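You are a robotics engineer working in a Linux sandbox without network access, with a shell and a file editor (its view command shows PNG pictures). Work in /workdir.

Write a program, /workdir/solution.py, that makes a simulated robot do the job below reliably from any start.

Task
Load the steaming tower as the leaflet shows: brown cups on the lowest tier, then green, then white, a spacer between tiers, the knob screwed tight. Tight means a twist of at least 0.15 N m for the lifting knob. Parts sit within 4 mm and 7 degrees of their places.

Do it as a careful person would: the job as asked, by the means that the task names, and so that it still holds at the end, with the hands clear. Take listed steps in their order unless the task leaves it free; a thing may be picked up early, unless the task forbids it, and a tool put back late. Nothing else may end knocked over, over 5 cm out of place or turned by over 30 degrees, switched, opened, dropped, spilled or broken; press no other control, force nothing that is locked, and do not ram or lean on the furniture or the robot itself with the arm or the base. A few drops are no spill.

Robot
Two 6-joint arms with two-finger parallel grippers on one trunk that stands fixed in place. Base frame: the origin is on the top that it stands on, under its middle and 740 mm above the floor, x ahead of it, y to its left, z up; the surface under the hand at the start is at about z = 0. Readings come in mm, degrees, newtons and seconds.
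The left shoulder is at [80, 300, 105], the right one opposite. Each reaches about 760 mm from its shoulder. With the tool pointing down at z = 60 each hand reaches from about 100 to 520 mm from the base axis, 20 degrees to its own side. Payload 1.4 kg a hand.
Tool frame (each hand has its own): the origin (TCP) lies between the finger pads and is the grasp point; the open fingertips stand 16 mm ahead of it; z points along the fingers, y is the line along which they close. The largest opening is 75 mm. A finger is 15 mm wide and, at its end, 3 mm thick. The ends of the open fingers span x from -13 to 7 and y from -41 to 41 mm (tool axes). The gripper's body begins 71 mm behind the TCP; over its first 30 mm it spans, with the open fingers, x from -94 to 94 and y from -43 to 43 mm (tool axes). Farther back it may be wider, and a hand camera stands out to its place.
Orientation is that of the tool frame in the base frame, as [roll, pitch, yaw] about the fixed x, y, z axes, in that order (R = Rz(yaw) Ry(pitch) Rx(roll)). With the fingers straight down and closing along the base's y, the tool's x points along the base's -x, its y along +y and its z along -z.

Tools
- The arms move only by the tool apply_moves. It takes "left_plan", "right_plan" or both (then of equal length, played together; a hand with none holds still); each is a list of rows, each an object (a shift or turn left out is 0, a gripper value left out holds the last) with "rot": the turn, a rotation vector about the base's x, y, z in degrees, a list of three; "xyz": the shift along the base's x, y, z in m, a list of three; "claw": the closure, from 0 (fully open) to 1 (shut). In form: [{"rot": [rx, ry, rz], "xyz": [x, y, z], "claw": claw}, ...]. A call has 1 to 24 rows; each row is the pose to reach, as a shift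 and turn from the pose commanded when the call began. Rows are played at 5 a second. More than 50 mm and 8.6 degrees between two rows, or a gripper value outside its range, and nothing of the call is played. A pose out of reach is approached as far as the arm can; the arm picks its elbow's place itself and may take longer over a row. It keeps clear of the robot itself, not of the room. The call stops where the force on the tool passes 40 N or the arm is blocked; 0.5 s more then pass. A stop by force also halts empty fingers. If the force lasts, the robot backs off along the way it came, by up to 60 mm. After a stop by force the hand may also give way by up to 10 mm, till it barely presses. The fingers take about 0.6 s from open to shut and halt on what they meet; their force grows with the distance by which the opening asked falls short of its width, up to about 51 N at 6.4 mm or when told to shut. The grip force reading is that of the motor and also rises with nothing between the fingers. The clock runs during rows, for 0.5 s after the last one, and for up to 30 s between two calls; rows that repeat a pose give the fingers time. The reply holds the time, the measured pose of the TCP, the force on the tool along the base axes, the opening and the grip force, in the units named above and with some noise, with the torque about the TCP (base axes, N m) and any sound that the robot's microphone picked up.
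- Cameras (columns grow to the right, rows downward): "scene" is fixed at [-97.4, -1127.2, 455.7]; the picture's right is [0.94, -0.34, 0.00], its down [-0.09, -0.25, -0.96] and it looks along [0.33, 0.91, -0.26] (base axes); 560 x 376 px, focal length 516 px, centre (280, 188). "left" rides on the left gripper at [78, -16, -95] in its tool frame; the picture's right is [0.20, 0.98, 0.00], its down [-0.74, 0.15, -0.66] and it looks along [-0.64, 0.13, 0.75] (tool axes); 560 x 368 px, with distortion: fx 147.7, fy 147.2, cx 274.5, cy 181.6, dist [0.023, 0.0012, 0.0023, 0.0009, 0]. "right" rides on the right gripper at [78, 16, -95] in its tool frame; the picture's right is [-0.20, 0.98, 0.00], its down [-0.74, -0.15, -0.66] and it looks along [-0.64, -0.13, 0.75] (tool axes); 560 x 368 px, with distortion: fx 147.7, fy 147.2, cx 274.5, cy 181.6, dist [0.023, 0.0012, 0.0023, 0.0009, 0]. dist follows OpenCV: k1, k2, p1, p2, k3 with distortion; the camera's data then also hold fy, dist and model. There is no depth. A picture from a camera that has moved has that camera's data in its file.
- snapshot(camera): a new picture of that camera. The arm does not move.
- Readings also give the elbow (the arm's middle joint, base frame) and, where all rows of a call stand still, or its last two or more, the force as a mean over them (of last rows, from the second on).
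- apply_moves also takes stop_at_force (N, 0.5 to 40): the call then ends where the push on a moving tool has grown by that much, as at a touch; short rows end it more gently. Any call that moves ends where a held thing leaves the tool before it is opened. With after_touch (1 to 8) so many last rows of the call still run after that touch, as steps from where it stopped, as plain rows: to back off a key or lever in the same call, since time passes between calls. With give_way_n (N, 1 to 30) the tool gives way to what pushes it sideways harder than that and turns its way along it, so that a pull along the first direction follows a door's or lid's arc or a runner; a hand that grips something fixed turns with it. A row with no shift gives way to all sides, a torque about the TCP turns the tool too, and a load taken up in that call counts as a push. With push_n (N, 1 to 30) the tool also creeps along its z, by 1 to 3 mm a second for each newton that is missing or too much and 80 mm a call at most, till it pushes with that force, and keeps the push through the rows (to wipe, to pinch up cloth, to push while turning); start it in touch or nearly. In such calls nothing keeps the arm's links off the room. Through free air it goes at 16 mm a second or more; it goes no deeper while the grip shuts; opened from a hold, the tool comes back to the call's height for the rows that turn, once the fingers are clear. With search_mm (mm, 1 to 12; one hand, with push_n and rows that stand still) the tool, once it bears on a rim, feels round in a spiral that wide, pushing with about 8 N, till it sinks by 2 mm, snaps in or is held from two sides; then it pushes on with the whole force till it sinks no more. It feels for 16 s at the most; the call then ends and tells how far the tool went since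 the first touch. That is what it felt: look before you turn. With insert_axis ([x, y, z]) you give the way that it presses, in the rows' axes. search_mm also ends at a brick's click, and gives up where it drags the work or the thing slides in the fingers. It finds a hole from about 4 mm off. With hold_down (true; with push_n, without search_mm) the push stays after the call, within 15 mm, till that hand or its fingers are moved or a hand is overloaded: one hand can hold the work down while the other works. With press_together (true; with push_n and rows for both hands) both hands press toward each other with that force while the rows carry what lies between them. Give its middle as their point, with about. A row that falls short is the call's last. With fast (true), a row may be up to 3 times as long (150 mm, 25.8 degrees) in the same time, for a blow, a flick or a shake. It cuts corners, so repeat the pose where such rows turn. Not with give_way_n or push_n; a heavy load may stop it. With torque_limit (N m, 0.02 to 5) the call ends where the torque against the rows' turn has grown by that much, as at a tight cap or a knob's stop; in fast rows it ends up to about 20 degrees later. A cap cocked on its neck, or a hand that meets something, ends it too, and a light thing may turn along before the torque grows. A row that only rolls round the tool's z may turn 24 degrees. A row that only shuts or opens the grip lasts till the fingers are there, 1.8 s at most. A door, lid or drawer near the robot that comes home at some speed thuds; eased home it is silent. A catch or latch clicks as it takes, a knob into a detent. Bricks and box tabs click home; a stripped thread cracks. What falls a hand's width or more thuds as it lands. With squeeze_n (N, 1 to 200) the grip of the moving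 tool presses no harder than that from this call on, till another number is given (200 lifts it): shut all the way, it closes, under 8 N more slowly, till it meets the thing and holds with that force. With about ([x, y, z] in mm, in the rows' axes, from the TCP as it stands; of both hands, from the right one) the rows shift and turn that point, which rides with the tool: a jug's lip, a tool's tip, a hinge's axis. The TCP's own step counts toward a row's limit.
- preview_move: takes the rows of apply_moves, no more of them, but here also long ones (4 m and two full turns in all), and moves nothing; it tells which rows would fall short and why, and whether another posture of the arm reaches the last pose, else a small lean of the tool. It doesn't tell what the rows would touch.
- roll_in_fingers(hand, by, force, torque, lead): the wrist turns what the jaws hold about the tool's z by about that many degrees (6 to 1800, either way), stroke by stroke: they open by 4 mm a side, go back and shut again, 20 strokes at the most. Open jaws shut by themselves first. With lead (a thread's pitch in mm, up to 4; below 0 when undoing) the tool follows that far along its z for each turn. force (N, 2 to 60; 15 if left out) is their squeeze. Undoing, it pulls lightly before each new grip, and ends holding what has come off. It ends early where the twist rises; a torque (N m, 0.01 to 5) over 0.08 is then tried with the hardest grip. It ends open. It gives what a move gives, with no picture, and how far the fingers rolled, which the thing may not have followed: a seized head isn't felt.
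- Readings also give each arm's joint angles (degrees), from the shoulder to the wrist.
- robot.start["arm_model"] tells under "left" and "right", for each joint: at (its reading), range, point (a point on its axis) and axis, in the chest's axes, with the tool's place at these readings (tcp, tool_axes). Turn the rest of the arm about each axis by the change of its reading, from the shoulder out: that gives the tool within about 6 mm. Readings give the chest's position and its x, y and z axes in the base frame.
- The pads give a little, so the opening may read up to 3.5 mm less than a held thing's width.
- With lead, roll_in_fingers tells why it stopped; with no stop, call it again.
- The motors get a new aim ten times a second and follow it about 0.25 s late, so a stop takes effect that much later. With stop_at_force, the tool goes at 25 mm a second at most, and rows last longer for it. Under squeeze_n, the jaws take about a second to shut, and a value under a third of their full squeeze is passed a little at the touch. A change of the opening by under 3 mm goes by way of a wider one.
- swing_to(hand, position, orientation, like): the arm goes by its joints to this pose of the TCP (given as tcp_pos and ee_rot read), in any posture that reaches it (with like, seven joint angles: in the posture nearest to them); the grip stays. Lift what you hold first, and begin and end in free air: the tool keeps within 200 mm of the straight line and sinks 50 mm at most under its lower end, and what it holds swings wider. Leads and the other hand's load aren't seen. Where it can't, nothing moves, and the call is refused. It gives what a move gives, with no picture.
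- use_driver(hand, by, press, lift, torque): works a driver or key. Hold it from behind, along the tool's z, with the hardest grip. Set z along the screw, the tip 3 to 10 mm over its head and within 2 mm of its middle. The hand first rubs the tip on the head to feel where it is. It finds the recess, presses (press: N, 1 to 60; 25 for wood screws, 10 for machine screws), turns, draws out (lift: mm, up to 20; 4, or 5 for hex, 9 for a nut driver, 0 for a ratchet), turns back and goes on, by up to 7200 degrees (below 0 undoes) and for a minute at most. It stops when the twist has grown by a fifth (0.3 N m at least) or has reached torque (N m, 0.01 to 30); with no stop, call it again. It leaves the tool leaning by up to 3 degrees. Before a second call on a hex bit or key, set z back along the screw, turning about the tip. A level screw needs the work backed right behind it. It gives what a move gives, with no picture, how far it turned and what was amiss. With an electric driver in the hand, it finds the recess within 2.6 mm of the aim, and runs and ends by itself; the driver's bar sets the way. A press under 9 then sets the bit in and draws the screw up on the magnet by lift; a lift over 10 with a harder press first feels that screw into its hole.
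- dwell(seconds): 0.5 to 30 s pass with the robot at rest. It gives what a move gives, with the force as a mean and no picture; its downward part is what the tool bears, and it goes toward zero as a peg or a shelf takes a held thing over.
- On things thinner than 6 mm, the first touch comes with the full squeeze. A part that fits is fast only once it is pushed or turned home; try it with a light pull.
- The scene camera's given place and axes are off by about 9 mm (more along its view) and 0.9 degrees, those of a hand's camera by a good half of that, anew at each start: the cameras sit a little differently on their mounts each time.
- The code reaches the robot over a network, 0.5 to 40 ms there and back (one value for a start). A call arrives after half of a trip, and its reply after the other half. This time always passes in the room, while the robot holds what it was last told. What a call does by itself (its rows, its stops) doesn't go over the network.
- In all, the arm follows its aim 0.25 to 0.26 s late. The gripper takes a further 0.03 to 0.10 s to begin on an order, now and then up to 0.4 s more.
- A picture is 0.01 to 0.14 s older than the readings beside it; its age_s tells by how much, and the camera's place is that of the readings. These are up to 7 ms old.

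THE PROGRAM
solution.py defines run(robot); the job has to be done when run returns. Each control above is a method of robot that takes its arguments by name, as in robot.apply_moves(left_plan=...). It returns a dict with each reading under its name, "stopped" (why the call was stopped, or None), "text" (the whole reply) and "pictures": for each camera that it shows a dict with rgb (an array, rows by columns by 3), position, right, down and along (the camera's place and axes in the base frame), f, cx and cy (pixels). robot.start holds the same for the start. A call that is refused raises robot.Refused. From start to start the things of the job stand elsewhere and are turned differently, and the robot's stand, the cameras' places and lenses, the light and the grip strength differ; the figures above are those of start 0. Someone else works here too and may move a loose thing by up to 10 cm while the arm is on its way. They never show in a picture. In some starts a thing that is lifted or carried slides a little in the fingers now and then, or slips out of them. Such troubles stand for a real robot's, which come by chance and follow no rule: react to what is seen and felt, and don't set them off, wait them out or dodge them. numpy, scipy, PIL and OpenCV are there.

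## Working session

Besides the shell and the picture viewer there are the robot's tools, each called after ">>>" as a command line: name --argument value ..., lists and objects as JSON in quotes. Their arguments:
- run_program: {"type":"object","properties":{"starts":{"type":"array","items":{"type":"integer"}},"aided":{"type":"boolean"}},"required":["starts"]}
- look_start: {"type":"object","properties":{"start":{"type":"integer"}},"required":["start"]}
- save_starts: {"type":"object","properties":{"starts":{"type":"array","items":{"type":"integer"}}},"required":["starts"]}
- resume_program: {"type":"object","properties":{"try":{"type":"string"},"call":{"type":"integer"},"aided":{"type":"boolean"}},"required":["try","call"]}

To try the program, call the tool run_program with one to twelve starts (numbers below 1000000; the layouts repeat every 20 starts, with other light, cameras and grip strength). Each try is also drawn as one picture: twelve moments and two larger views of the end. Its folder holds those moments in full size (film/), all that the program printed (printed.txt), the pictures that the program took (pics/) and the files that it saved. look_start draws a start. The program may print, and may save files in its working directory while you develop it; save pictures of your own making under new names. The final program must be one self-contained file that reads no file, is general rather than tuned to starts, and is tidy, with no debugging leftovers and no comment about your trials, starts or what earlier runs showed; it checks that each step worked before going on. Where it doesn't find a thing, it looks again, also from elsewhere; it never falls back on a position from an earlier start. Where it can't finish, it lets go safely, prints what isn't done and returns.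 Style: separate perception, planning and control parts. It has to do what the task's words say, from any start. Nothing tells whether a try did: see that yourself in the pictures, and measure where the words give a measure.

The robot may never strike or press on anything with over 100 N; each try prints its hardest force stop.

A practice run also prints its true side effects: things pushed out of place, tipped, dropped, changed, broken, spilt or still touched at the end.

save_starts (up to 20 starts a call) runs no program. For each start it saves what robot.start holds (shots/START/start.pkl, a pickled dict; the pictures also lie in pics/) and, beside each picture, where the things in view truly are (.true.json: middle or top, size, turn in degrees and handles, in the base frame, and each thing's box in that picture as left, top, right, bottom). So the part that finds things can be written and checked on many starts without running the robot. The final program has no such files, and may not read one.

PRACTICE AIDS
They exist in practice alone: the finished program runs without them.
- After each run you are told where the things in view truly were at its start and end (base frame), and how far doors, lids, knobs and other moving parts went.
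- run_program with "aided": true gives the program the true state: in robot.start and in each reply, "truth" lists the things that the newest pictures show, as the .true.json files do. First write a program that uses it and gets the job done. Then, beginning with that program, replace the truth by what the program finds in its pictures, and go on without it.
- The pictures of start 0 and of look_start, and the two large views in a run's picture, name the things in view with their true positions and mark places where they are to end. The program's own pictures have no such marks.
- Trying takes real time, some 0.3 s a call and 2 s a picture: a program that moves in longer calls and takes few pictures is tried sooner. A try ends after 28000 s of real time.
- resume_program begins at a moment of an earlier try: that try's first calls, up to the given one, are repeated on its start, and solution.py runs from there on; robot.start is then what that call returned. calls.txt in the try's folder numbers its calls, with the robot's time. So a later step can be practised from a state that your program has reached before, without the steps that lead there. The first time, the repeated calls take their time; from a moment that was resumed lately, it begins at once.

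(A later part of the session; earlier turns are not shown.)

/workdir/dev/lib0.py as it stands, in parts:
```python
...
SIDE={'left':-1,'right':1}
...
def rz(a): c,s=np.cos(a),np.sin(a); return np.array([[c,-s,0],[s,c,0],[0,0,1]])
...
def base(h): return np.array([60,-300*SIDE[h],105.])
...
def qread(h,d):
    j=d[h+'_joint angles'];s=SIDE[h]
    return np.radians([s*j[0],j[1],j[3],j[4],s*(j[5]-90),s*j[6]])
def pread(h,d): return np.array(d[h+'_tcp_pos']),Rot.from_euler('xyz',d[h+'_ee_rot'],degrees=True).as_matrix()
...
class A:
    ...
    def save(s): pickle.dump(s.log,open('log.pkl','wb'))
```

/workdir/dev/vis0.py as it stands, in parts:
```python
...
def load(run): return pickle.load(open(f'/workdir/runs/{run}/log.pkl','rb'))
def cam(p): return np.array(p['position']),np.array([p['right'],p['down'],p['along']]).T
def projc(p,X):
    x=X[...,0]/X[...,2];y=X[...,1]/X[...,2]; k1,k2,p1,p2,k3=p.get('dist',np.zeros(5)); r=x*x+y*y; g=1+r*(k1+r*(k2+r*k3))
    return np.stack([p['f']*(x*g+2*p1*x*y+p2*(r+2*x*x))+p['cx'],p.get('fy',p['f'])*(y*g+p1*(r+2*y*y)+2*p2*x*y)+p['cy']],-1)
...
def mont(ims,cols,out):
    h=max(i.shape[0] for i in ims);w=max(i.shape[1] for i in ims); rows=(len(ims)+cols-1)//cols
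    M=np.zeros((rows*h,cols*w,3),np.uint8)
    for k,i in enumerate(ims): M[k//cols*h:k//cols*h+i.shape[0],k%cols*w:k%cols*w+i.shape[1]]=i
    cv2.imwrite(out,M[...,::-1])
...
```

View /workdir/v/a.png

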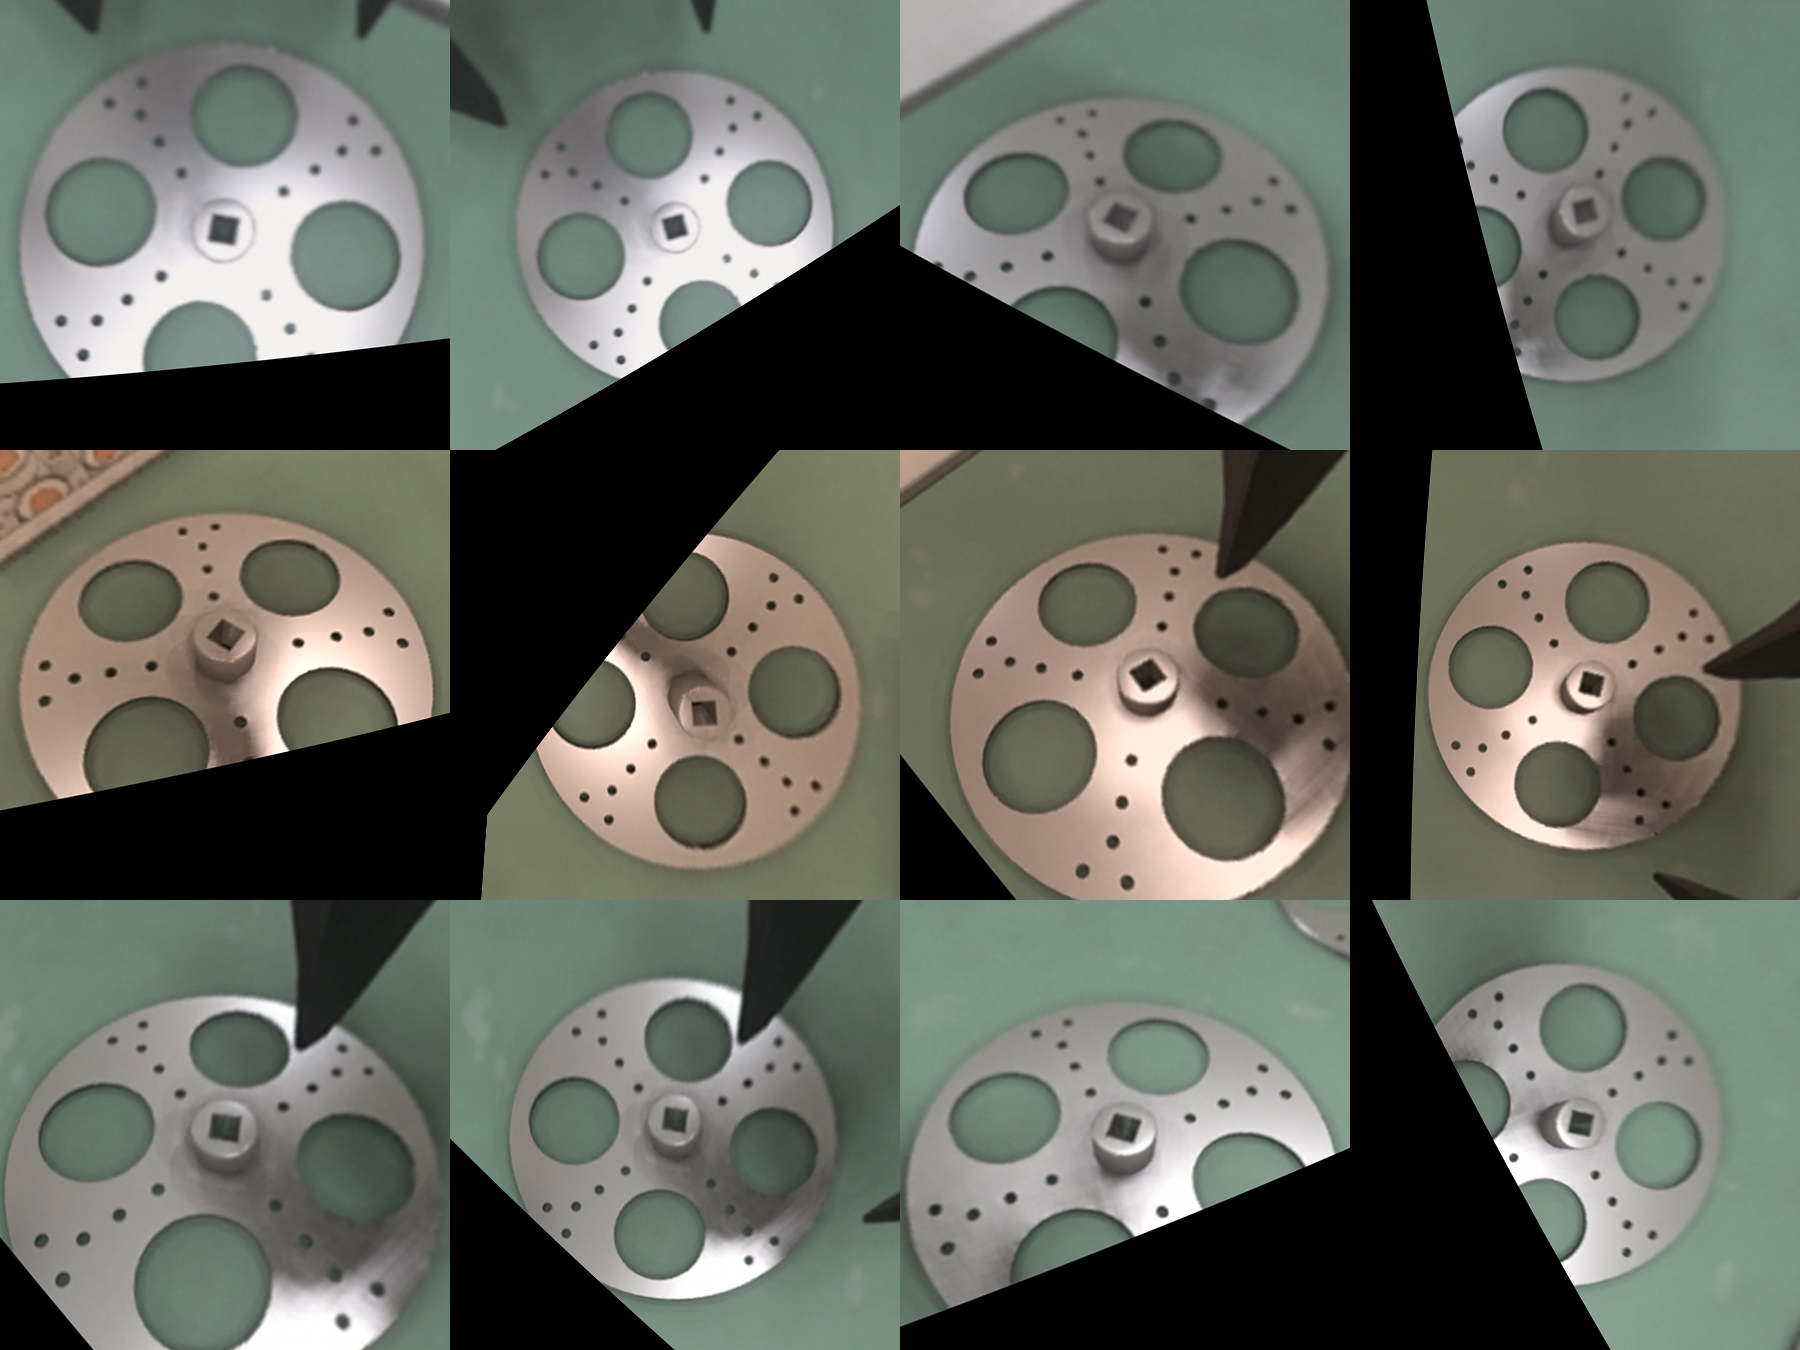

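```bash
cd /workdir/dev; cat > fit0.py <<'E'
from vis0 import *
from lib0 import *
from scipy.optimize import least_squares
from scipy import ndimage as ndi
V0=np.array([[30,0],[45,0],[59,0],[70.5,8],[70.5,-8]],float)
def vents(V=V0): return np.vstack([np.c_[V,np.zeros(5)]@rz(np.pi/4+k*np.pi/2).T for k in range(4)])
def green(rgb):
    l=np.log(rgb.astype(np.float32)+12); return l[...,1]-0.65*l[...,0]-0.35*l[...,2]
def rect(p,img,Rco,tco,half,res):
    g=np.arange(-half,half+1e-6,res); X=np.stack([*np.meshgrid(g,g),np.zeros((len(g),)*2)],-1)@Rco.T+tco
    uv=projc(p,X).astype(np.float32); ok=(X[...,2]>10)&(uv[...,0]>1)&(uv[...,0]<558)&(uv[...,1]>1)&(uv[...,1]<366)
    return cv2.remap(img,uv[...,0],uv[...,1],cv2.INTER_LINEAR),ok
def templ(res,yaw,sc):
    g=np.arange(-96,96.1,res); x,y=np.meshgrid(g/sc,g/sc); r=np.hypot(x,y)
    t=np.where(r<82,1.,np.where(r<92,-1.,0))
    for k in range(4):
        a=yaw+k*np.pi/2; t[np.hypot(x-52*np.cos(a),y-52*np.sin(a))<22]=-1
    return t.astype(np.float32)
def fitdisc(p,T,yaw,mask):
    c,R=cam(p); Rco=R.T@rz(yaw); tco=R.T@(T-c)
    G=green(p['rgb']); tg=np.percentile(G[:150],75)
    F=np.clip((tg-G-0.075)/0.04,-1,1)*(~mask)
    im,ok=rect(p,F.astype(np.float32),Rco,tco,140,2); im*=ok; best=(-1e9,)
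    for dy in np.radians([-8,-4,0,4,8]):
        for sc in (0.88,0.92,0.96,1,1.04,1.08,1.12):
            t=templ(2,dy,sc); s=cv2.matchTemplate(im,t,cv2.TM_CCORR)/np.abs(t).sum(); i,j=np.unravel_index(s.argmax(),s.shape)
            if s[i,j]>best[0]: best=(s[i,j],dy,sc,(j-22)*2,(i-22)*2)
    tco=(tco+Rco@[best[3],best[4],0])/best[2]; Rco=Rco@rz(best[1])
    L=np.log(p['rgb'].astype(np.float32)@np.array([.45,.35,.2],np.float32)+8); V=vents()
    for rad in (6,4,2,1.5):
        im,ok=rect(p,L,Rco,tco,90,0.5); mk,_=rect(p,mask.astype(np.float32),Rco,tco,90,0.5); ok=cv2.erode((ok&(mk<0.01)).astype(np.uint8),np.ones((15,15)))
        s=cv2.GaussianBlur(im,(0,0),3.2); gy,gx=np.gradient(s); gyy,gxy=np.gradient(gy); gxx=np.gradient(gx,axis=1)
        lam=((gxx+gyy)/2-np.hypot((gxx-gyy)/2,gxy))*10; lap=gxx+gyy
        ids=[];P=[]
        for k,v in enumerate(V):
            j,i=np.round((v[:2]+90)*2).astype(int); r=int(rad*2); w=lam[i-r:i+r+1,j-r:j+r+1]; a,b=np.unravel_index(w.argmax(),w.shape)
            if min(a,b)==0 or max(a,b)==2*r or w[a,b]<0.02: continue
            i+=a-r;j+=b-r
            if not ok[i,j]: continue
            w=lap[i-3:i+4,j-3:j+4]; w=np.clip(w-0.6*w.max(),0,None); a,b=ndi.center_of_mass(w)
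            ids.append(k);P.append([(j+b-3)/2-90,(i+a-3)/2-90,0])
        if len(ids)<7: return None
        uv=projc(p,np.array(P)@Rco.T+tco)
        f=lambda x:(projc(p,V[ids]@(Rot.from_rotvec(x[:3]).as_matrix()@Rco).T+tco+x[3:])-uv).ravel()
        r=least_squares(f,np.zeros(6),loss='cauchy',f_scale=0.7); Rco=Rot.from_rotvec(r.x[:3]).as_matrix()@Rco; tco=tco+r.x[3:]
    return dict(R=Rco,t=tco,ids=ids,uv=uv,rms=np.sqrt(np.mean(r.fun**2)),score=best[0])
def handmask(log,h):
    S=np.array([e['pics'][h]['rgb'].max(2) for e in log if e['kind']=='snap' and e['cam']==h and e['tag']!='claw'])
    return cv2.dilate((np.percentile(S,60,axis=0)<75).astype(np.uint8),np.ones((5,5)))>0
if __name__=='__main__':
    out=[];ims=[]
    for run in ['003_start13','003_start19','003_start11']:
        log=load(run)
        for h in SIDE:
            m=handmask(log,h); k=0
            for n,e in enumerate(log):
                if e['kind']!='snap' or e['cam']!=h or e['tag']=='claw': continue
                if e['tag']=='tower': t=e['truth'][0]; z=18; o=0
                else: t=[t for t in e['truth'] if t['name']=='cup tier'][k//7]; z=2; o=1+k//7; k+=1
                p=e['pics'][h]; r=fitdisc(p,np.array([*t['centre'][:2],z]),np.radians(t['yaw']),m)
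                if r is None or r['rms']>0.6: print('fail',run,h,n,r and r['rms']); continue
                r.update(run=run,h=h,n=n,o=o,truth=t,read=e['read'],cmd=e['cmd'][h],p={a:b for a,b in p.items() if a!='rgb'}); out.append(r)
                im,ok=rect(p,p['rgb'],r['R'],r['t'],90,0.25); ims.append((o,im,ok))
    pickle.dump(out,open('discs.pkl','wb'))
    print(len(out),np.percentile([r['rms'] for r in out],[10,50,90]),np.percentile([len(r['ids']) for r in out],[10,50,90]),np.percentile([r['score'] for r in out],[0,10,50,90]))
    A=[(sum(i*ok[...,None].astype(float) for o,i,ok in ims if (o==0)==w)/sum(ok[...,None].astype(float) for o,i,ok in ims if (o==0)==w)) for w in (1,0)]
    np.save('avg.npy',np.array(A)); mont([a.astype(np.uint8) for a in A],2,'../v/a.png')
E
python3 fit0.py
```

```text
fail 003_start11 right 111 None
131 [0.12938508 0.18392533 0.26196076] [15. 19. 20.] [0.58720028 0.70610499 0.79838121 0.84243816]
```

View /workdir/v/a.png

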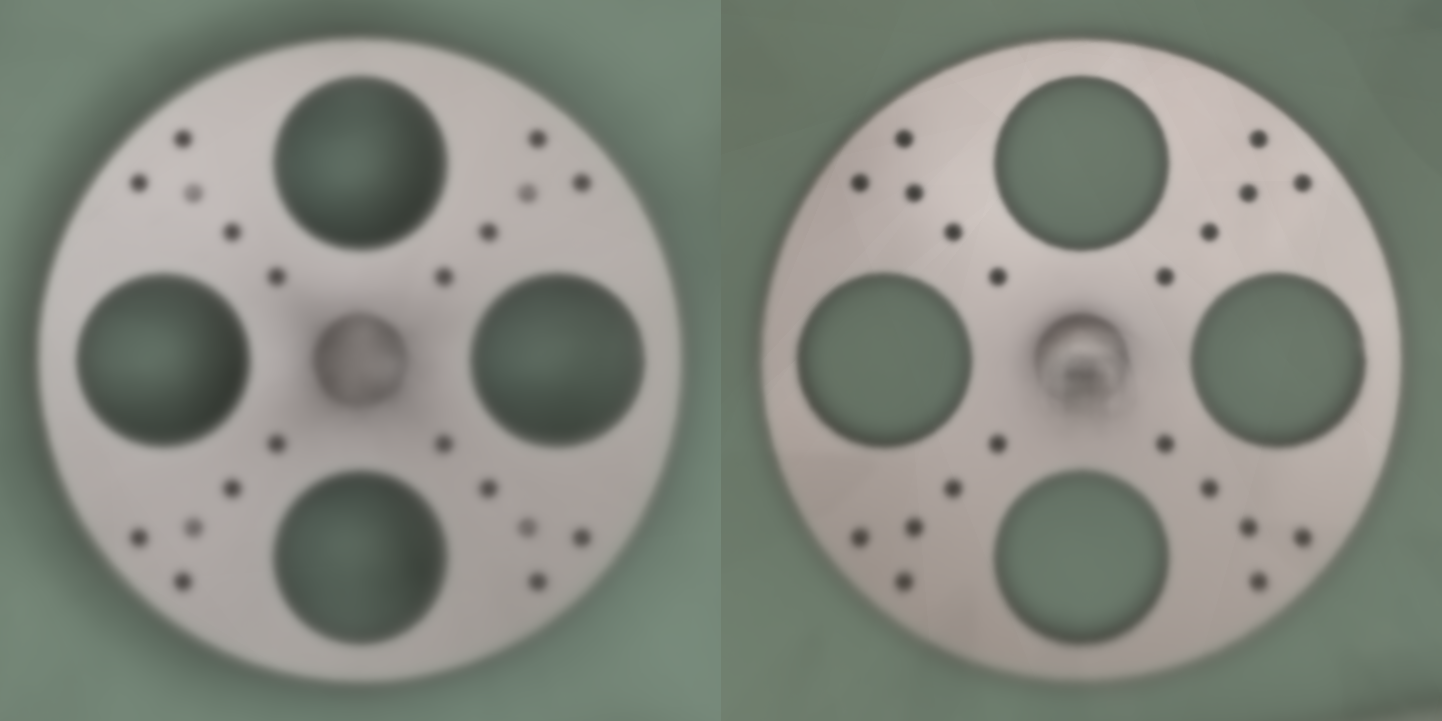

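```bash
cd /workdir/dev; sed -i 's/^V0=.*/V0=np.array([[30,0],[46,0],[60,0],[72*np.cos(.11),72*np.sin(.11)],[72*np.cos(.11),-72*np.sin(.11)]],float)/' fit0.py; python3 fit0.py; cat > cal0.py <<'E'
from fit0 import *
np.set_printoptions(precision=2,suppress=True,linewidth=220)
D=pickle.load(open('discs.pkl','rb'))
V=vents()
res=np.zeros((20,2));cnt=np.zeros(20)
for run in ['003_start13','003_start19']:
  for h in SIDE:
    print(run,h)
    for r in D:
        if r['run']!=run or r['h']!=h: continue
        t=r['truth']; Ro=rz(np.radians(t['yaw'])); T=np.array([*t['centre'][:2],18 if r['o']==0 else 2])
        Rc=Ro@r['R'].T; c=T-Rc@r['t']; c0,R0=cam(r['p']); pt,Rt=pread(h,r['read'])
        dw=Rot.from_matrix(Rc@R0.T).as_rotvec(degrees=True); q=qread(h,r['read'])
        tcp=c+Rc@R0.T@(pt-c0)
        if run=='003_start19': print(r['o'],np.degrees(q).round(),'rot tool',Rt.T@dw,'arm',rz(-q[0])@dw,'tcp tool',Rt.T@(tcp-pt),'lag',np.degrees(q-ik(h,*r['cmd'],-5)))
E
python3 cal0.py
```

```text
132 [0.06361344 0.0987093  0.16820999] [15.  18.5 20. ] [0.57830417 0.70430443 0.79822561 0.84239336]
003_start13 left
003_start13 right
003_start19 left
0 [-68.   7.  88.  54.   2. -24.] rot tool [-4.29  1.25 -0.78] arm [2.56 2.93 2.33] tcp tool [9.75 9.84 2.5 ] lag [ 0.65 -0.47  0.06  1.8   0.    1.57]
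0 [-65.  21.  63.  82.   0.  23.] rot tool [-2.28  3.42 -1.32] arm [2.99 2.29 2.1 ] tcp tool [ 8.93  0.66 -0.78] lag [-0.56 -1.    0.83 -1.77  1.08 -2.43]
0 [-81.  14.  78.  84.   0.  48.] rot tool [-0.23  4.2  -1.83] arm [3.14 2.63 2.06] tcp tool [13.44  1.17  0.16] lag [ 0.52  1.26 -0.54 -0.56  0.7  -1.74]
0 [-63.  13.  80.  73.  -1.  48.] rot tool [-0.01  4.13 -0.84] arm [2.79 2.74 1.58] tcp tool [11.78 -1.35 -1.3 ] lag [-0.25  1.51 -0.02  0.75  0.7   0.76]
0 [-53.  12.  83.  78.  -0. -26.] rot tool [-4.05  0.49 -0.64] arm [3.31 2.21 1.09] tcp tool [ 5.21  6.07 -0.51] lag [-0.31  1.24 -0.64 -0.76 -0.83  2.48]
0 [-73.  30.  55.  84.  -0.  26.] rot tool [-1.69  3.73 -1.46] arm [2.79 2.62 2.07] tcp tool [12.66  3.83  0.2 ] lag [ 0.19 -1.22  1.03 -0.72  0.37 -1.25]
0 [-84.  -3.  99.  72.  -1.  61.] rot tool [ 1.    4.32 -1.51] arm [2.89 2.96 2.19] tcp tool [14.67 -2.67 -1.6 ] lag [ 1.25  1.29 -1.06  1.43  1.3  -1.61]
0 [-78. -11. 105.  62.  -4.  74.] rot tool [ 1.82  3.71 -0.82] arm [2.39 2.74 2.12] tcp tool [11.07 -6.25 -1.13] lag [-0.39  1.29 -1.01  1.46  0.99 -2.34]
0 [-66. -21. 117.  47.   4. -42.] rot tool [-4.13 -0.08 -0.37] arm [2.41 2.71 2.02] tcp tool [ 6.98 11.18  2.34] lag [-0.7   1.06 -0.92  0.95 -1.17  2.53]
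0 [-68. -18. 118.  47.  -4.  78.] rot tool [ 1.62  3.55 -1.09] arm [1.98 2.24 2.74] tcp tool [12.93 -6.38 -1.43] lag [ 0.69 -0.73 -1.09 -0.5   1.08 -2.61]
0 [-43.  -0. 102.  58.   0. -23.] rot tool [-3.82  0.58 -0.37] arm [2.97 2.04 1.45] tcp tool [ 6.62  6.55 -2.15] lag [-0.4  -0.68  0.97 -0.85 -0.99  2.48]
0 [-72. -16. 112.  47.  -5.  56.] rot tool [ 0.44  4.02 -1.14] arm [1.66 2.49 2.95] tcp tool [14.54 -4.98 -1.14] lag [ 0.67  0.83 -0.75  0.84  1.29 -2.19]
0 [-77. -15. 114.  51.  -2.  12.] rot tool [-3.12  3.27 -0.34] arm [3.02 2.57 2.2 ] tcp tool [14.06  6.63 -0.02] lag [ 0.44 -0.52 -0.77 -1.09 -0.91  2.62]
0 [-67. -15. 115.  51.  -2.  10.] rot tool [-2.6   3.03 -0.62] arm [2.37 2.49 2.12] tcp tool [12.71  4.48 -0.83] lag [-0.81  0.39 -0.28  0.12 -0.47 -1.01]
1 [-28. -13. 106.  51.  -1.  14.] rot tool [-1.71  2.32 -0.96] arm [1.23 1.84 2.09] tcp tool [11.58  3.36 -2.12] lag [ 0.43 -0.33  0.19  2.31  1.13 -1.32]
1 [-25.  22.  66.  71.   1. -50.] rot tool [-3.16 -1.11 -0.02] arm [2.69 1.71 1.04] tcp tool [4.73 2.3  0.19] lag [-0.49 -0.87  1.06 -1.67 -1.04  2.54]
1 [-17.  28.  66.  78.   1. -63.] rot tool [-2.59 -1.91 -0.22] arm [2.82 1.45 0.58] tcp tool [ 3.86  0.26 -1.97] lag [-0.52 -0.76 -0.62 -1.13  0.26  1.56]
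1 [-23.  18.  90.  42.  -1.  28.] rot tool [-1.21  2.74 -1.18] arm [1.4  1.84 2.24] tcp tool [ 9.81  0.18 -2.09] lag [ 0.44  1.87 -1.06  1.78  0.86 -2.44]
1 [-22.  21.  70.  64.  -1.  37.] rot tool [-1.29  2.44 -0.71] arm [1.94 1.15 1.74] tcp tool [ 4.67 -1.46 -4.43] lag [-0.6  -1.71  0.95 -4.43  0.54 -1.55]
1 [ -6. -23. 143.  25.   7. -86.] rot tool [-1.83 -1.68 -0.28] arm [1.45 1.72 1.1 ] tcp tool [0.45 4.33 2.62] lag [-0.37  0.99 -1.01  1.84 -0.98  2.53]
1 [-24.  30.  54.  80.   2. -34.] rot tool [-2.96 -0.32 -1.23] arm [2.2  1.45 1.85] tcp tool [ 3.14  2.43 -1.44] lag [ 0.19 -1.42  1.56 -2.54  1.07 -2.21]
2 [ 22. -24. 115.  70.   4. -70.] rot tool [-2.39 -1.06 -1.17] arm [1.38 1.95 1.58] tcp tool [3.75 2.79 0.61] lag [-0.51  0.44 -0.48  0.72 -0.95  2.28]
2 [ 1.  7. 95. 79.  1. 71.] rot tool [ 0.06  2.64 -1.76] arm [2.52 0.94 1.69] tcp tool [ 6.84 -0.44 -6.51] lag [ 0.59 -0.79  1.13 -0.86  0.95 -2.35]
2 [  1.  -7. 114.  65.   1.  -6.] rot tool [-2.21  1.17 -0.85] arm [1.94 1.4  1.13] tcp tool [ 5.72  1.51 -3.37] lag [-0.27  1.03 -0.86  0.86  0.84  1.38]
2 [ 12. -23. 123.  67.  -0.   8.] rot tool [-1.66  1.52 -1.49] arm [1.46 1.27 1.87] tcp tool [ 6.04 -0.38 -2.92] lag [-1.    0.39 -0.93 -0.71  0.72 -3.26]
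2 [ -7.  -5. 111.  78.   0.  41.] rot tool [-1.34  2.35 -1.88] arm [2.69 0.91 1.67] tcp tool [ 6.79  3.16 -5.47] lag [ 0.28 -0.8   1.1  -1.07 -0.22 -2.1 ]
2 [22. 18. 88. 82. -0. 18.] rot tool [-1.76  1.82 -0.64] arm [2.31 1.17 0.35] tcp tool [ 3.42 -1.16 -5.27] lag [-0.34 -0.4   0.62 -1.14 -0.44  1.53]
2 [ -9.   7. 111.  64.   1.   5.] rot tool [-2.05  1.55 -0.95] arm [2.21 1.39 0.85] tcp tool [ 5.49  3.27 -5.06] lag [-0.08  1.89 -1.46  2.26  0.6   1.14]
003_start19 right
0 [ 66. -41. 133.  50.  10. -61.] rot tool [-0.51 -0.34 -3.69] arm [-1.73  0.94  3.17] tcp tool [ 6.9   8.58 -4.05] lag [ 0.07 -0.06 -0.58  1.39 -0.76  2.16]
0 [ 36. -32. 122.  61.  -5.  36.] rot tool [ 0.03 -0.6  -4.14] arm [-2.32 -0.82  3.39] tcp tool [12.43  5.38 -4.67] lag [ 0.35 -0.1   1.12 -1.09  0.99 -2.4 ]
0 [56.  8. 84. 73. -2. 18.] rot tool [-0.23 -0.02 -3.28] arm [-0.64 -0.18  3.22] tcp tool [ 9.35  5.86 -3.33] lag [-0.55 -0.91  1.29 -0.91 -0.92  0.74]
0 [ 55. -36. 123.  65.  -2.  11.] rot tool [ 0.26 -0.09 -3.67] arm [-1.9  -0.16  3.15] tcp tool [10.69  6.43 -4.06] lag [-0.12 -0.06 -1.26  2.52  0.1   1.02]
0 [ 78. -49. 133.  63.  14. -68.] rot tool [-0.44 -0.4  -3.65] arm [-1.46  1.12  3.21] tcp tool [ 6.19  8.25 -4.54] lag [-0.28 -0.08 -0.91  1.17 -1.11  2.47]
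0 [ 58. -16. 103.  74.   4. -41.] rot tool [ 0.08 -0.5  -4.23] arm [-1.12 -0.12  4.11] tcp tool [ 6.17  7.36 -3.88] lag [ 0.86 -0.26  1.12 -1.65  1.32 -1.64]
0 [ 85. -47. 127.  74.  13. -54.] rot tool [-0.09 -0.37 -3.49] arm [-1.2   0.62  3.24] tcp tool [ 6.54  8.38 -5.53] lag [-0.23  0.37 -1.06  1.37 -1.19  1.63]
0 [ 71. -30. 124.  63.   8. -60.] rot tool [-0.44 -0.03 -3.86] arm [-1.26  0.88  3.57] tcp tool [ 6.75  8.18 -4.38] lag [ 0.1  -0.07  0.96  1.63  1.28  1.1 ]
0 [ 76.  -8. 102.  67.   4. -84.] rot tool [-0.38 -0.07 -3.01] arm [-0.87  0.57  2.85] tcp tool [ 5.78  6.69 -2.46] lag [-0.55  0.29  0.68 -1.72  0.7   2.13]
0 [ 40.  -6. 100.  77.   0.  30.] rot tool [ 0.23 -0.62 -3.89] arm [-1.08 -0.42  3.77] tcp tool [10.3   7.28 -4.07] lag [ 0.43 -0.55  1.06 -0.8   0.88 -2.29]
0 [ 35. -16. 105.  72.  -0.  18.] rot tool [ 0.06 -0.34 -3.28] arm [-1.23 -0.33  3.04] tcp tool [11.57  7.25 -4.48] lag [ 0.46  0.63 -1.3   1.77  0.89  1.92]
0 [ 88. -16. 106.  81.   0. -45.] rot tool [-0.52  0.2  -2.92] arm [-0.2   0.53  2.92] tcp tool [ 5.62  6.8  -2.91] lag [-0.34 -0.66 -0.91 -0.99 -0.79  1.91]
0 [ 68. -21. 107.  74.   3. -48.] rot tool [-0.57 -0.19 -3.82] arm [-0.76  0.49  3.75] tcp tool [ 6.01  8.29 -4.4 ] lag [-0.23  0.42 -0.65  1.58 -1.03  0.52]
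0 [ 70. -10. 100.  81.   2. -31.] rot tool [-0.1  -0.09 -3.67] arm [-0.45  0.07  3.64] tcp tool [ 7.36  5.83 -3.16] lag [-0.59 -0.75  1.7  -1.91  0.73 -2.6 ]
0 [ 86. -48. 130.  72.   9. -30.] rot tool [-0.32 -0.38 -3.77] arm [-1.2   0.4   3.59] tcp tool [ 9.8   8.84 -6.01] lag [-0.26  0.21 -1.26  2.69 -1.47  0.49]
0 [ 62.  -9.  98.  73.   3. -40.] rot tool [-0.31 -0.13 -3.56] arm [-0.79  0.29  3.47] tcp tool [ 6.25  7.38 -3.3 ] lag [ 0.11 -1.28  2.5  -1.9   0.87  0.99]
```

```bash
cd /workdir/dev; cat > cal1.py <<'E'
from fit0 import *
np.set_printoptions(precision=2,suppress=True,linewidth=220)
for run in ['003_start13','003_start19']:
  log=load(run)
  for h in SIDE:
    A=[]
    for e in log:
        if e['kind']=='snap' and e['cam']==h:
            c0,R0=cam(e['pics'][h]); pt,Rt=pread(h,e['read']); p2,R2=fk(h,qread(h,e['read']))
            A.append(np.r_[Rt.T@(c0-pt),Rot.from_matrix(Rt.T@R0).as_rotvec(degrees=True),p2-pt,Rot.from_matrix(Rt.T@R2).as_rotvec(degrees=True),e['pics'][h]['age_s']])
    A=np.array(A); print(run,h,A.mean(0),A.std(0),sep='\n')
print(A[:12]); print(log[5]['read']['text']); 
E
python3 cal1.py
```

```text
003_start13
left
[ 78.01 -15.71 -94.15 -34.3  -28.05  74.7   -0.02  -0.     0.02   0.02   0.01  -0.     0.03]
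[0.49 0.41 0.21 0.11 0.08 0.11 0.22 0.21 0.22 0.05 0.05 0.05 0.01]
003_start13
right
[ 77.97  16.18 -95.33 -29.42 -36.26  96.83   0.02  -0.03  -0.13   0.01   0.03   0.01   0.03]
[0.13 0.26 0.14 0.06 0.11 0.04 0.21 0.15 0.22 0.05 0.05 0.03 0.01]
003_start19
left
[ 78.21 -16.68 -93.85 -34.39 -28.04  74.71  -0.02  -0.01  -0.01  -0.01  -0.     0.01   0.03]
[0.73 0.5  0.3  0.11 0.12 0.09 0.19 0.19 0.24 0.04 0.05 0.05 0.01]
003_start19
right
[ 77.58  15.87 -95.24 -29.43 -36.28  96.76   0.08  -0.02  -0.03   0.     0.01   0.01   0.03]
[0.34 0.44 0.14 0.1  0.11 0.05 0.15 0.16 0.3  0.04 0.07 0.04 0.01]
[[ 77.32  16.38 -95.22 -29.57 -36.36  96.78   0.06   0.01  -0.39  -0.     0.1    0.02   0.04]
 [ 77.27  16.37 -95.2  -29.55 -36.41  96.79   0.11   0.06  -0.39  -0.     0.1    0.02   0.04]
 [ 77.32  16.38 -95.22 -29.56 -36.38  96.76   0.06   0.01  -0.39  -0.     0.1    0.02   0.02]
 [ 77.27  16.37 -95.2  -29.54 -36.4   96.78   0.11   0.06  -0.39  -0.     0.1    0.02   0.04]
 [ 77.94  15.26 -95.   -29.41 -36.22  96.63   0.19   0.08  -0.11   0.03  -0.04   0.01   0.02]
 [ 76.99  16.29 -95.17 -29.55 -36.41  96.74  -0.08  -0.28  -0.4    0.03   0.03  -0.07   0.02]
 [ 77.43  16.1  -95.47 -29.45 -36.39  96.74   0.4    0.01   0.47  -0.04  -0.13   0.05   0.04]
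 [ 77.35  16.44 -95.25 -29.42 -36.38  96.73  -0.05   0.     0.27   0.01  -0.05  -0.     0.02]
 [ 78.05  15.   -95.16 -29.43 -36.09  96.72   0.13  -0.11  -0.03  -0.09   0.02  -0.     0.02]
 [ 77.57  15.73 -95.16 -29.39 -36.19  96.78  -0.01   0.21   0.1   -0.02  -0.07  -0.09   0.04]
 [ 77.93  15.39 -95.48 -29.38 -36.13  96.79   0.04   0.01   0.45   0.02  -0.03   0.09   0.03]
 [ 77.93  15.44 -95.18 -29.33 -36.22  96.75   0.05   0.09   0.61   0.12  -0.06   0.08   0.02]]
time_s: 4.2
left_tcp_pos: [259.0, 326.8, 194.2]
left_ee_rot: [-179.2, 20.1, -171.1]
left_wrist_force: [0.7, -0.3, 1.1]
left_mean force: [0.22, -1.02, 1.15]
left_torque: [-0.05, 0.04, 0.04]
left_width: 50.0
left_grasp_force: 0.0
left_joint angles: [-8.3, -21.9, 0.0, 105.9, 75.8, 89.4, 0.5]
left_elbow: [-16.5, 290.6, 348.7]
right_tcp_pos: [258.6, -328.1, 194.3]
right_ee_rot: [179.5, 20.3, 171.2]
right_wrist_force: [-0.7, 0.9, 1.3]
right_mean force: [0.14, 0.64, 0.95]
right_torque: [0.03, 0.04, 0.0]
right_width: 75.0
right_grasp_force: 0.2
right_joint angles: [-8.4, -22.0, 0.0, 106.0, 75.7, 89.6, 0.4]
right_elbow: [-20.5, -291.8, 347.8]
left joints allow a turn about the tool's z of: [130.0, -130.0]
chest position: [0.0, 0.0, 105.0]
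chest axes: [[1.0, 0.0, 0.0], [0.0, 1.0, 0.0], [0.0, 0.0, 1.0]]
```

```bash
cd /workdir/dev; cat > cal2.py <<'E'
from fit0 import *
import sys
np.set_printoptions(precision=2,suppress=True,linewidth=220)
D=pickle.load(open('discs.pkl','rb')); V=vents()
RV=lambda v:Rot.from_rotvec(np.radians(v)).as_matrix()
MOUNT={'left':(np.array([78,-16,-94.]),RV([-34.35,-28.05,74.7])),'right':(np.array([77.8,16,-95.3]),RV([-29.42,-36.27,96.8]))}
def levers(h,q):
    # rough gravity torques (N m) on joints 2,3,4,5
    p,R=fk(h,np.r_[0,q[1:]]); s=base(h)+[20,0,0]; e=s+ry(q[1])@[0,0,264]; w=e+ry(q[1]+q[2])@[-60,0,245]; g=p+R@[-44,0,-140]
    ms=[(1.4,(s+e)/2),(1.0,(e+w)/2),(1.3,g)]
    return np.array([0,sum(m*(x-s)[0] for m,x in ms),sum(m*(x-e)[0] for m,x in ms[1:]),1.3*(g-w)[0],0,0])*0.00981
def fit(run,h,src,terms,verbose=False):
    S=[r for r in D if r['run']==run and r['h']==h]; mp,mR=MOUNT[h]
    for r in S:
        if src=='cam': c0,R0=cam(r['p']); Rt=R0@mR.T; pt=c0-Rt@mp
        else: pt,Rt=pread(h,r['read'])
        r['q']=ik(h,pt,Rt,-5); r['lag']=np.degrees(r['q']-ik(h,*r['cmd'],-5)); r['g']=levers(h,r['q'])
    sig=dict(mp=[6]*3,mr=[1.]*3,o0=[.4,.4,5,.4],o1=[.4,.4,.5,.4],o2=[.4,.4,.5,.4],off=[3.]*6,bp=[3]*3,br=[1.]*3,flex=[.3]*6,back=[.3]*6,gain=[1.]*6,ln=[1.]*3)
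    sig={k:np.array(v,float) for k,v in sig.items() if k in ['mp','mr','o0','o1','o2','off']+terms}
    def un(x):
        d={k:np.zeros(6 if k in('flex','back','gain') else 3) for k in ['bp','br','flex','back','gain','ln']};i=0
        for k,v in sig.items(): d[k]=x[i:i+len(v)]*v; i+=len(v)
        return d
    def pose(d,r):
        q=r['q']+np.radians(d['off']+d['flex']*r['g']+d['back']*np.tanh(r['lag']/0.3)+d['gain']*(r['q']-[0,0,1.7,1.2,0,0]))
        p,R=fk(h,q); p=p+rz(q[0])@(ry(q[1])@[0,0,d['ln'][0]]+ry(q[1]+q[2])@[0,0,d['ln'][1]]+[d['ln'][2],0,0]); B=RV(d['br']); p=base(h)+d['bp']+B@(p-base(h)); R=B@R
        c=p+R@(mp+d['mp']); Rc=R@RV(d['mr'])@mR; t=r['truth']; o=d['o%d'%r['o']]
        return Rc.T@rz(np.radians(t['yaw']+o[3])),Rc.T@(np.array([*t['centre'][:2],18 if r['o']==0 else 2])+o[:3]-c)
    def f(x):
        d=un(x); out=[x]
        for r in S:
            Ro,t=pose(d,r); out.append((projc(r['p'],V[r['ids']]@Ro.T+t)-r['uv']).ravel()/0.7)
        return np.concatenate(out)
    n=sum(map(len,sig.values())); s=least_squares(f,np.zeros(n),method='lm'); d=un(s.x)
    E=[]
    for r in S:
        Ro,t=pose(d,r); E.append(np.r_[Ro.T@(t-r['t']),Rot.from_matrix(Ro.T@r['R']).as_rotvec(degrees=True)])
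    print(run,h,src,terms,'px rms %.3f'%(np.sqrt(np.mean(s.fun[n:]**2))*.7),np.std(E,0))
    if verbose: print('   ',{k:d[k] for k in sig})
if __name__=='__main__':
  for run in ['003_start13','003_start19']:
    for src in ('tcp','cam'):
        for terms in ([],['flex'],['back'],['bp','br'],['gain'],['flex','back','bp','br','gain','ln']): fit(run,'left',src,terms,len(terms)>3)
E
time python3 cal2.py | sed 's/array//g'
```

```text
003_start13 left tcp [] px rms 0.623 [0.63 0.76 0.91 0.45 0.53 0.35]
003_start13 left tcp ['flex'] px rms 0.590 [0.62 0.71 0.62 0.52 0.49 0.34]
003_start13 left tcp ['back'] px rms 0.497 [0.56 0.61 0.95 0.38 0.49 0.27]
003_start13 left tcp ['bp', 'br'] px rms 0.590 [0.68 0.73 0.58 0.45 0.36 0.31]
003_start13 left tcp ['gain'] px rms 0.521 [0.55 0.72 0.84 0.42 0.58 0.3 ]
003_start13 left tcp ['flex', 'back', 'bp', 'br', 'gain', 'ln'] px rms 0.336 [0.51 0.46 0.57 0.34 0.34 0.24]
    {'mp': ([-1.37, -2.45, -5.35]), 'mr': ([-0.18,  0.3 ,  0.08]), 'o0': ([ 0.73,  0.43, -0.96, -0.44]), 'o1': ([-0.75, -0.56,  0.31,  0.07]), 'o2': ([ 0.09,  0.13, -0.27, -0.27]), 'off': ([-0.02,  2.55,  0.98, -1.61, -0.28, -0.66]), 'bp': ([-4.25, -0.07, -0.98]), 'br': ([-0.15, -1.26, -0.  ]), 'flex': ([-0.  , -0.3 , -0.1 ,  0.17,  0.  , -0.  ]), 'back': ([0.11, 0.03, 0.02, 0.06, 0.11, 0.2 ]), 'gain': ([ 0.18,  1.86, -0.24, -0.38, -0.99, -0.37]), 'ln': ([ 0.44,  0.58, -1.11])}
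003_start13 left cam [] px rms 0.747 [0.63 1.   1.   0.43 0.58 0.42]
003_start13 left cam ['flex'] px rms 0.716 [0.63 0.94 0.71 0.53 0.55 0.41]
003_start13 left cam ['back'] px rms 0.582 [0.59 0.76 1.06 0.33 0.48 0.32]
003_start13 left cam ['bp', 'br'] px rms 0.719 [0.67 0.97 0.72 0.47 0.4  0.38]
003_start13 left cam ['gain'] px rms 0.626 [0.59 0.95 1.02 0.44 0.67 0.34]
003_start13 left cam ['flex', 'back', 'bp', 'br', 'gain', 'ln'] px rms 0.384 [0.53 0.6  0.72 0.34 0.37 0.28]
    {'mp': ([-1.2 , -2.16, -3.33]), 'mr': ([-0.04,  0.24,  0.06]), 'o0': ([ 0.85,  0.34, -0.69, -0.61]), 'o1': ([-0.97, -0.59,  0.14, -0.  ]), 'o2': ([ 0.19,  0.26, -0.11, -0.34]), 'off': ([-0.09,  3.21,  0.29, -1.12, -0.44, -0.7 ]), 'bp': ([-3.8 , -0.6 , -0.83]), 'br': ([-0.12, -1.26, -0.01]), 'flex': ([ 0.  , -0.38, -0.1 , -0.04, -0.  ,  0.  ]), 'back': ([0.15, 0.09, 0.02, 0.08, 0.14, 0.29]), 'gain': ([ 0.35,  2.21, -0.24, -0.91, -1.05, -0.47]), 'ln': ([ 0.4 , -0.73, -1.74])}
003_start19 left tcp [] px rms 0.816 [1.29 1.51 0.89 0.99 0.71 0.36]
003_start19 left tcp ['flex'] px rms 0.808 [1.37 1.56 0.86 0.96 0.69 0.43]
003_start19 left tcp ['back'] px rms 0.502 [0.79 0.9  0.75 0.88 0.63 0.21]
003_start19 left tcp ['bp', 'br'] px rms 0.675 [1.   1.13 1.09 0.25 0.26 0.45]
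003_start19 left tcp ['gain'] px rms 0.670 [0.89 1.12 0.86 0.93 0.8  0.32]
003_start19 left tcp ['flex', 'back', 'bp', 'br', 'gain', 'ln'] px rms 0.301 [0.52 0.42 0.58 0.19 0.21 0.14]
    {'mp': ([ 5.23, -0.27, -5.81]), 'mr': ([-0.05, -0.18, -0.2 ]), 'o0': ([ 0.18, -0.27, -1.32, -0.41]), 'o1': ([-0.18, -0.08, -0.25,  0.1 ]), 'o2': ([-0.12,  0.35,  0.36, -0.34]), 'off': ([-0.77,  1.01,  0.5 ,  1.2 , -2.29, -1.57]), 'bp': ([ 6.83, -0.48, -3.54]), 'br': ([-0.01, -1.57, -0.09]), 'flex': ([-0.  ,  0.07, -0.03,  0.29,  0.  ,  0.  ]), 'back': ([ 0.2 ,  0.01, -0.  ,  0.11,  0.13,  0.24]), 'gain': ([-0.  , -0.6 , -0.13, -0.12,  0.11, -0.16]), 'ln': ([ 0.19, -0.4 , -0.28])}
003_start19 left cam [] px rms 0.899 [1.42 1.54 0.97 0.85 0.81 0.37]
003_start19 left cam ['flex'] px rms 0.893 [1.49 1.62 0.99 0.87 0.72 0.43]
003_start19 left cam ['back'] px rms 0.552 [0.8  0.91 0.81 0.7  0.73 0.25]
003_start19 left cam ['bp', 'br'] px rms 0.777 [1.17 1.22 1.23 0.32 0.26 0.45]
003_start19 left cam ['gain'] px rms 0.731 [1.02 1.18 0.96 0.73 0.87 0.3 ]
003_start19 left cam ['flex', 'back', 'bp', 'br', 'gain', 'ln'] px rms 0.372 [0.55 0.55 0.75 0.27 0.26 0.14]
    {'mp': ([ 4.95, -1.17, -8.12]), 'mr': ([-0.37, -0.17, -0.16]), 'o0': ([ 0.49, -0.16, -1.27, -0.17]), 'o1': ([-0.71, -0.17, -0.35,  0.17]), 'o2': ([ 0.12,  0.29,  0.36, -0.56]), 'off': ([-0.96,  2.49, -0.38,  0.32, -2.19, -1.73]), 'bp': ([6.05, 2.05, 0.34]), 'br': ([-0.05, -1.45, -0.11]), 'flex': ([ 0.  , -0.09,  0.25, -0.  , -0.  ,  0.  ]), 'back': ([0.21, 0.02, 0.01, 0.14, 0.14, 0.31]), 'gain': ([-0.33, -0.08, -0.16,  0.46,  0.53, -0.09]), 'ln': ([-0.57, -0.31, -0.76])}
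real	0m15.227s
user	0m15.301s
sys	0m0.054s
```

```bash
cd /workdir/dev; python3 - <<'E'
from fit0 import *
ims=[]
for run in ['003_start13','003_start11']:
    log=load(run)
    for h in SIDE:
        S=np.array([e['pics'][h]['rgb'] for e in log if e['kind']=='snap' and e['cam']==h and e['tag']!='claw'])
        m=np.mean(S,0)[135:315,70:470]; m=np.clip(m*2.2,0,255).astype(np.uint8)
        ims.append(cv2.resize(m,None,fx=2.3,fy=2.3,interpolation=cv2.INTER_CUBIC))
mont(ims,2,'../v/a.png')
E
```

```text
(no output)
```

View /workdir/v/a.png

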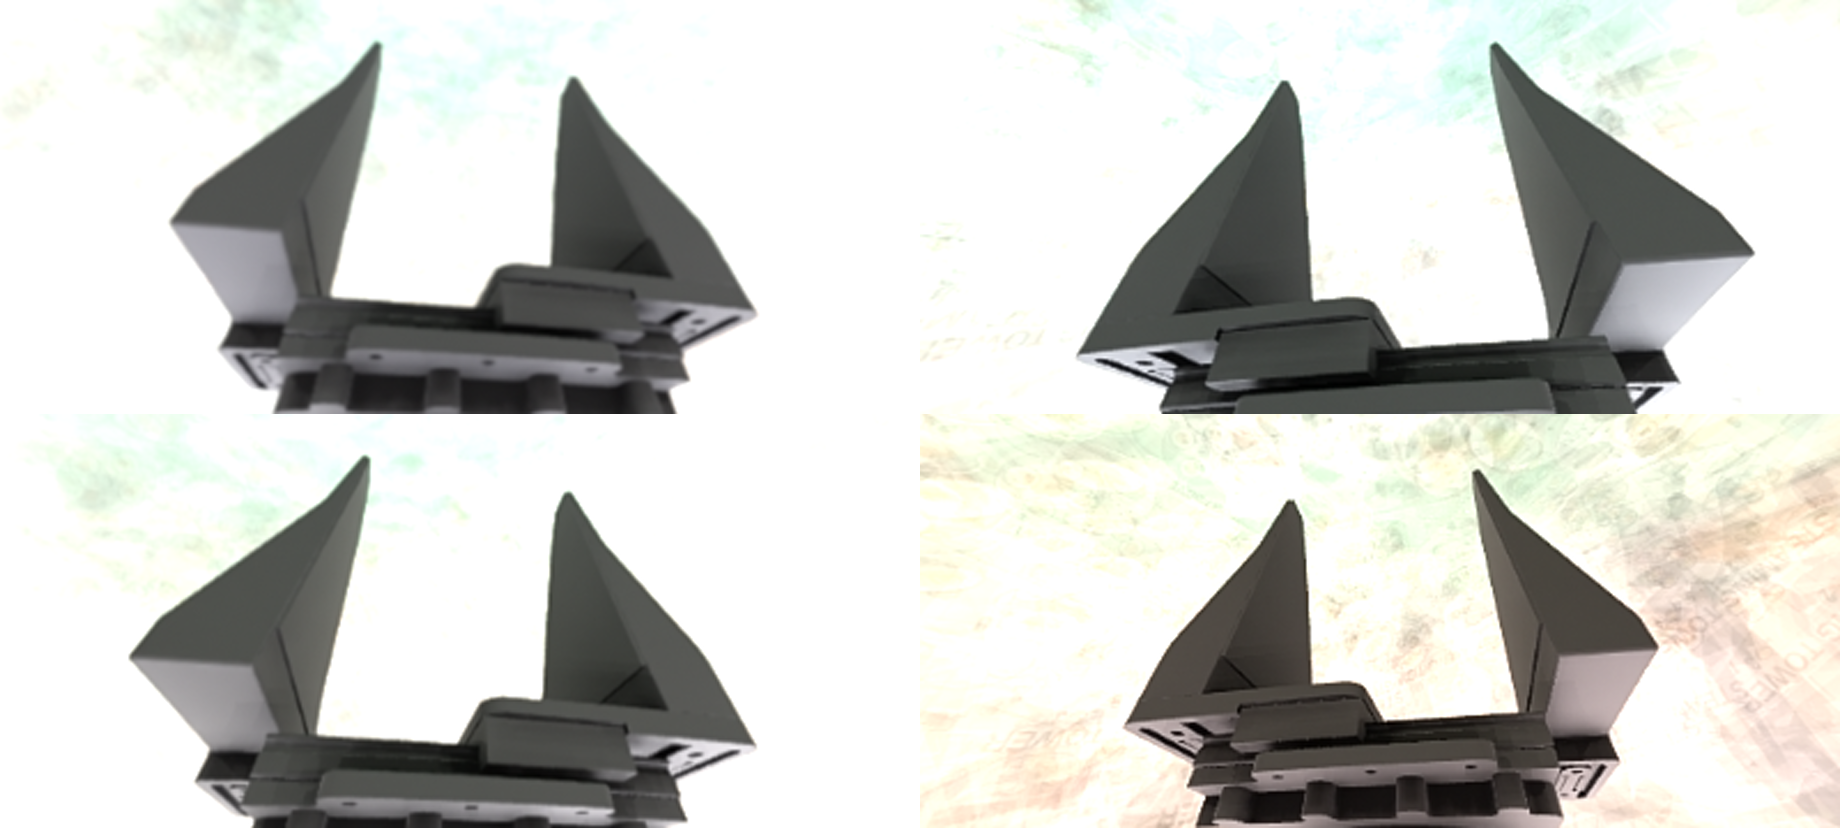

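```bash
cd /workdir/dev; cat > fing.py <<'E'
from cal2 import *
def edges(img,uv,nrm,rad):
    s=np.arange(-rad-1,rad+1.01,0.25); P=(uv[:,None]+s[None,:,None]*nrm[:,None]).astype(np.float32)
    pr=cv2.remap(img,P[...,0],P[...,1],cv2.INTER_CUBIC); g=ndi.gaussian_filter1d(pr,2.5,axis=1,order=1)[:,4:-4]; s=s[4:-4]
    sc=g/(pr[:,4:-4]+20)**1.5; i=sc.argmax(1); k=np.arange(len(i))
    for _ in range(6):
        i=np.clip(i,1,len(s)-2); i=i+(g[k,i+1]>g[k,i])
    i=np.clip(i,1,len(s)-2); a,b,c=g[k,i-1],g[k,i],g[k,i+1]
    return s[i]+0.25*np.clip(0.5*(a-c)/(a-2*b+c-1e-9),-1,1),b*4
mp,mR=MOUNT['left']; p=D[0]['p']
def tri(a,b):
    a=np.array([70,135])+np.array(a)/2.3-.3;b=np.array([70,135])+np.array(b)/2.3-.3
    r=least_squares(lambda x:np.r_[projc(p,(x*[1,-1,1]-[76.6,-18.5,-99.3])@mR)-a,projc(p,(x-[76.6,-18.5,-99.3])@mR)-b],[0,40,0]); return r.x,r.fun
for a,b in [((171,221),(756,315)),((195,188),(707,228)),((341,88),(607,122)),((377,42),(575,77))]: print(*tri(a,b))
def onp(a,y):
    a=np.array([70,135])+np.array(a)/2.3-.3
    return least_squares(lambda x:projc(p,(np.array([x[0],y,x[1]])-[76.6,-18.5,-99.3])@mR)-a,[0,0]).x
for a,y in [((381,45),-37.5),((379,70),-37.5),((366,140),-37.5),((331,292),-37.5),((569,79),37.5),((561,100),37.5),((557,160),37.5),((553,262),37.5)]: print(a,onp(a,y))
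E
python3 fing.py
```

```text
[ 11.32  57.92 -69.06] [-0.54  7.26  1.07 -9.04]
[ -6.87  72.33 -45.52] [ 0.38 -3.73 -0.59  4.53]
[  2.96  46.08 -11.43] [ 0.24 -1.57 -0.28  1.74]
[ 3.86 40.5  15.83] [-0.01  0.07  0.01 -0.07]
(381, 45) [8.12 7.67]
(379, 70) [-1.45  5.47]
(366, 140) [-18.26 -14.8 ]
(331, 292) [-38.8  -58.08]
(569, 79) [ 3.6  13.82]
(561, 100) [-6.23 11.86]
(557, 160) [-21.56  -8.49]
(553, 262) [-42.78 -40.45]
```

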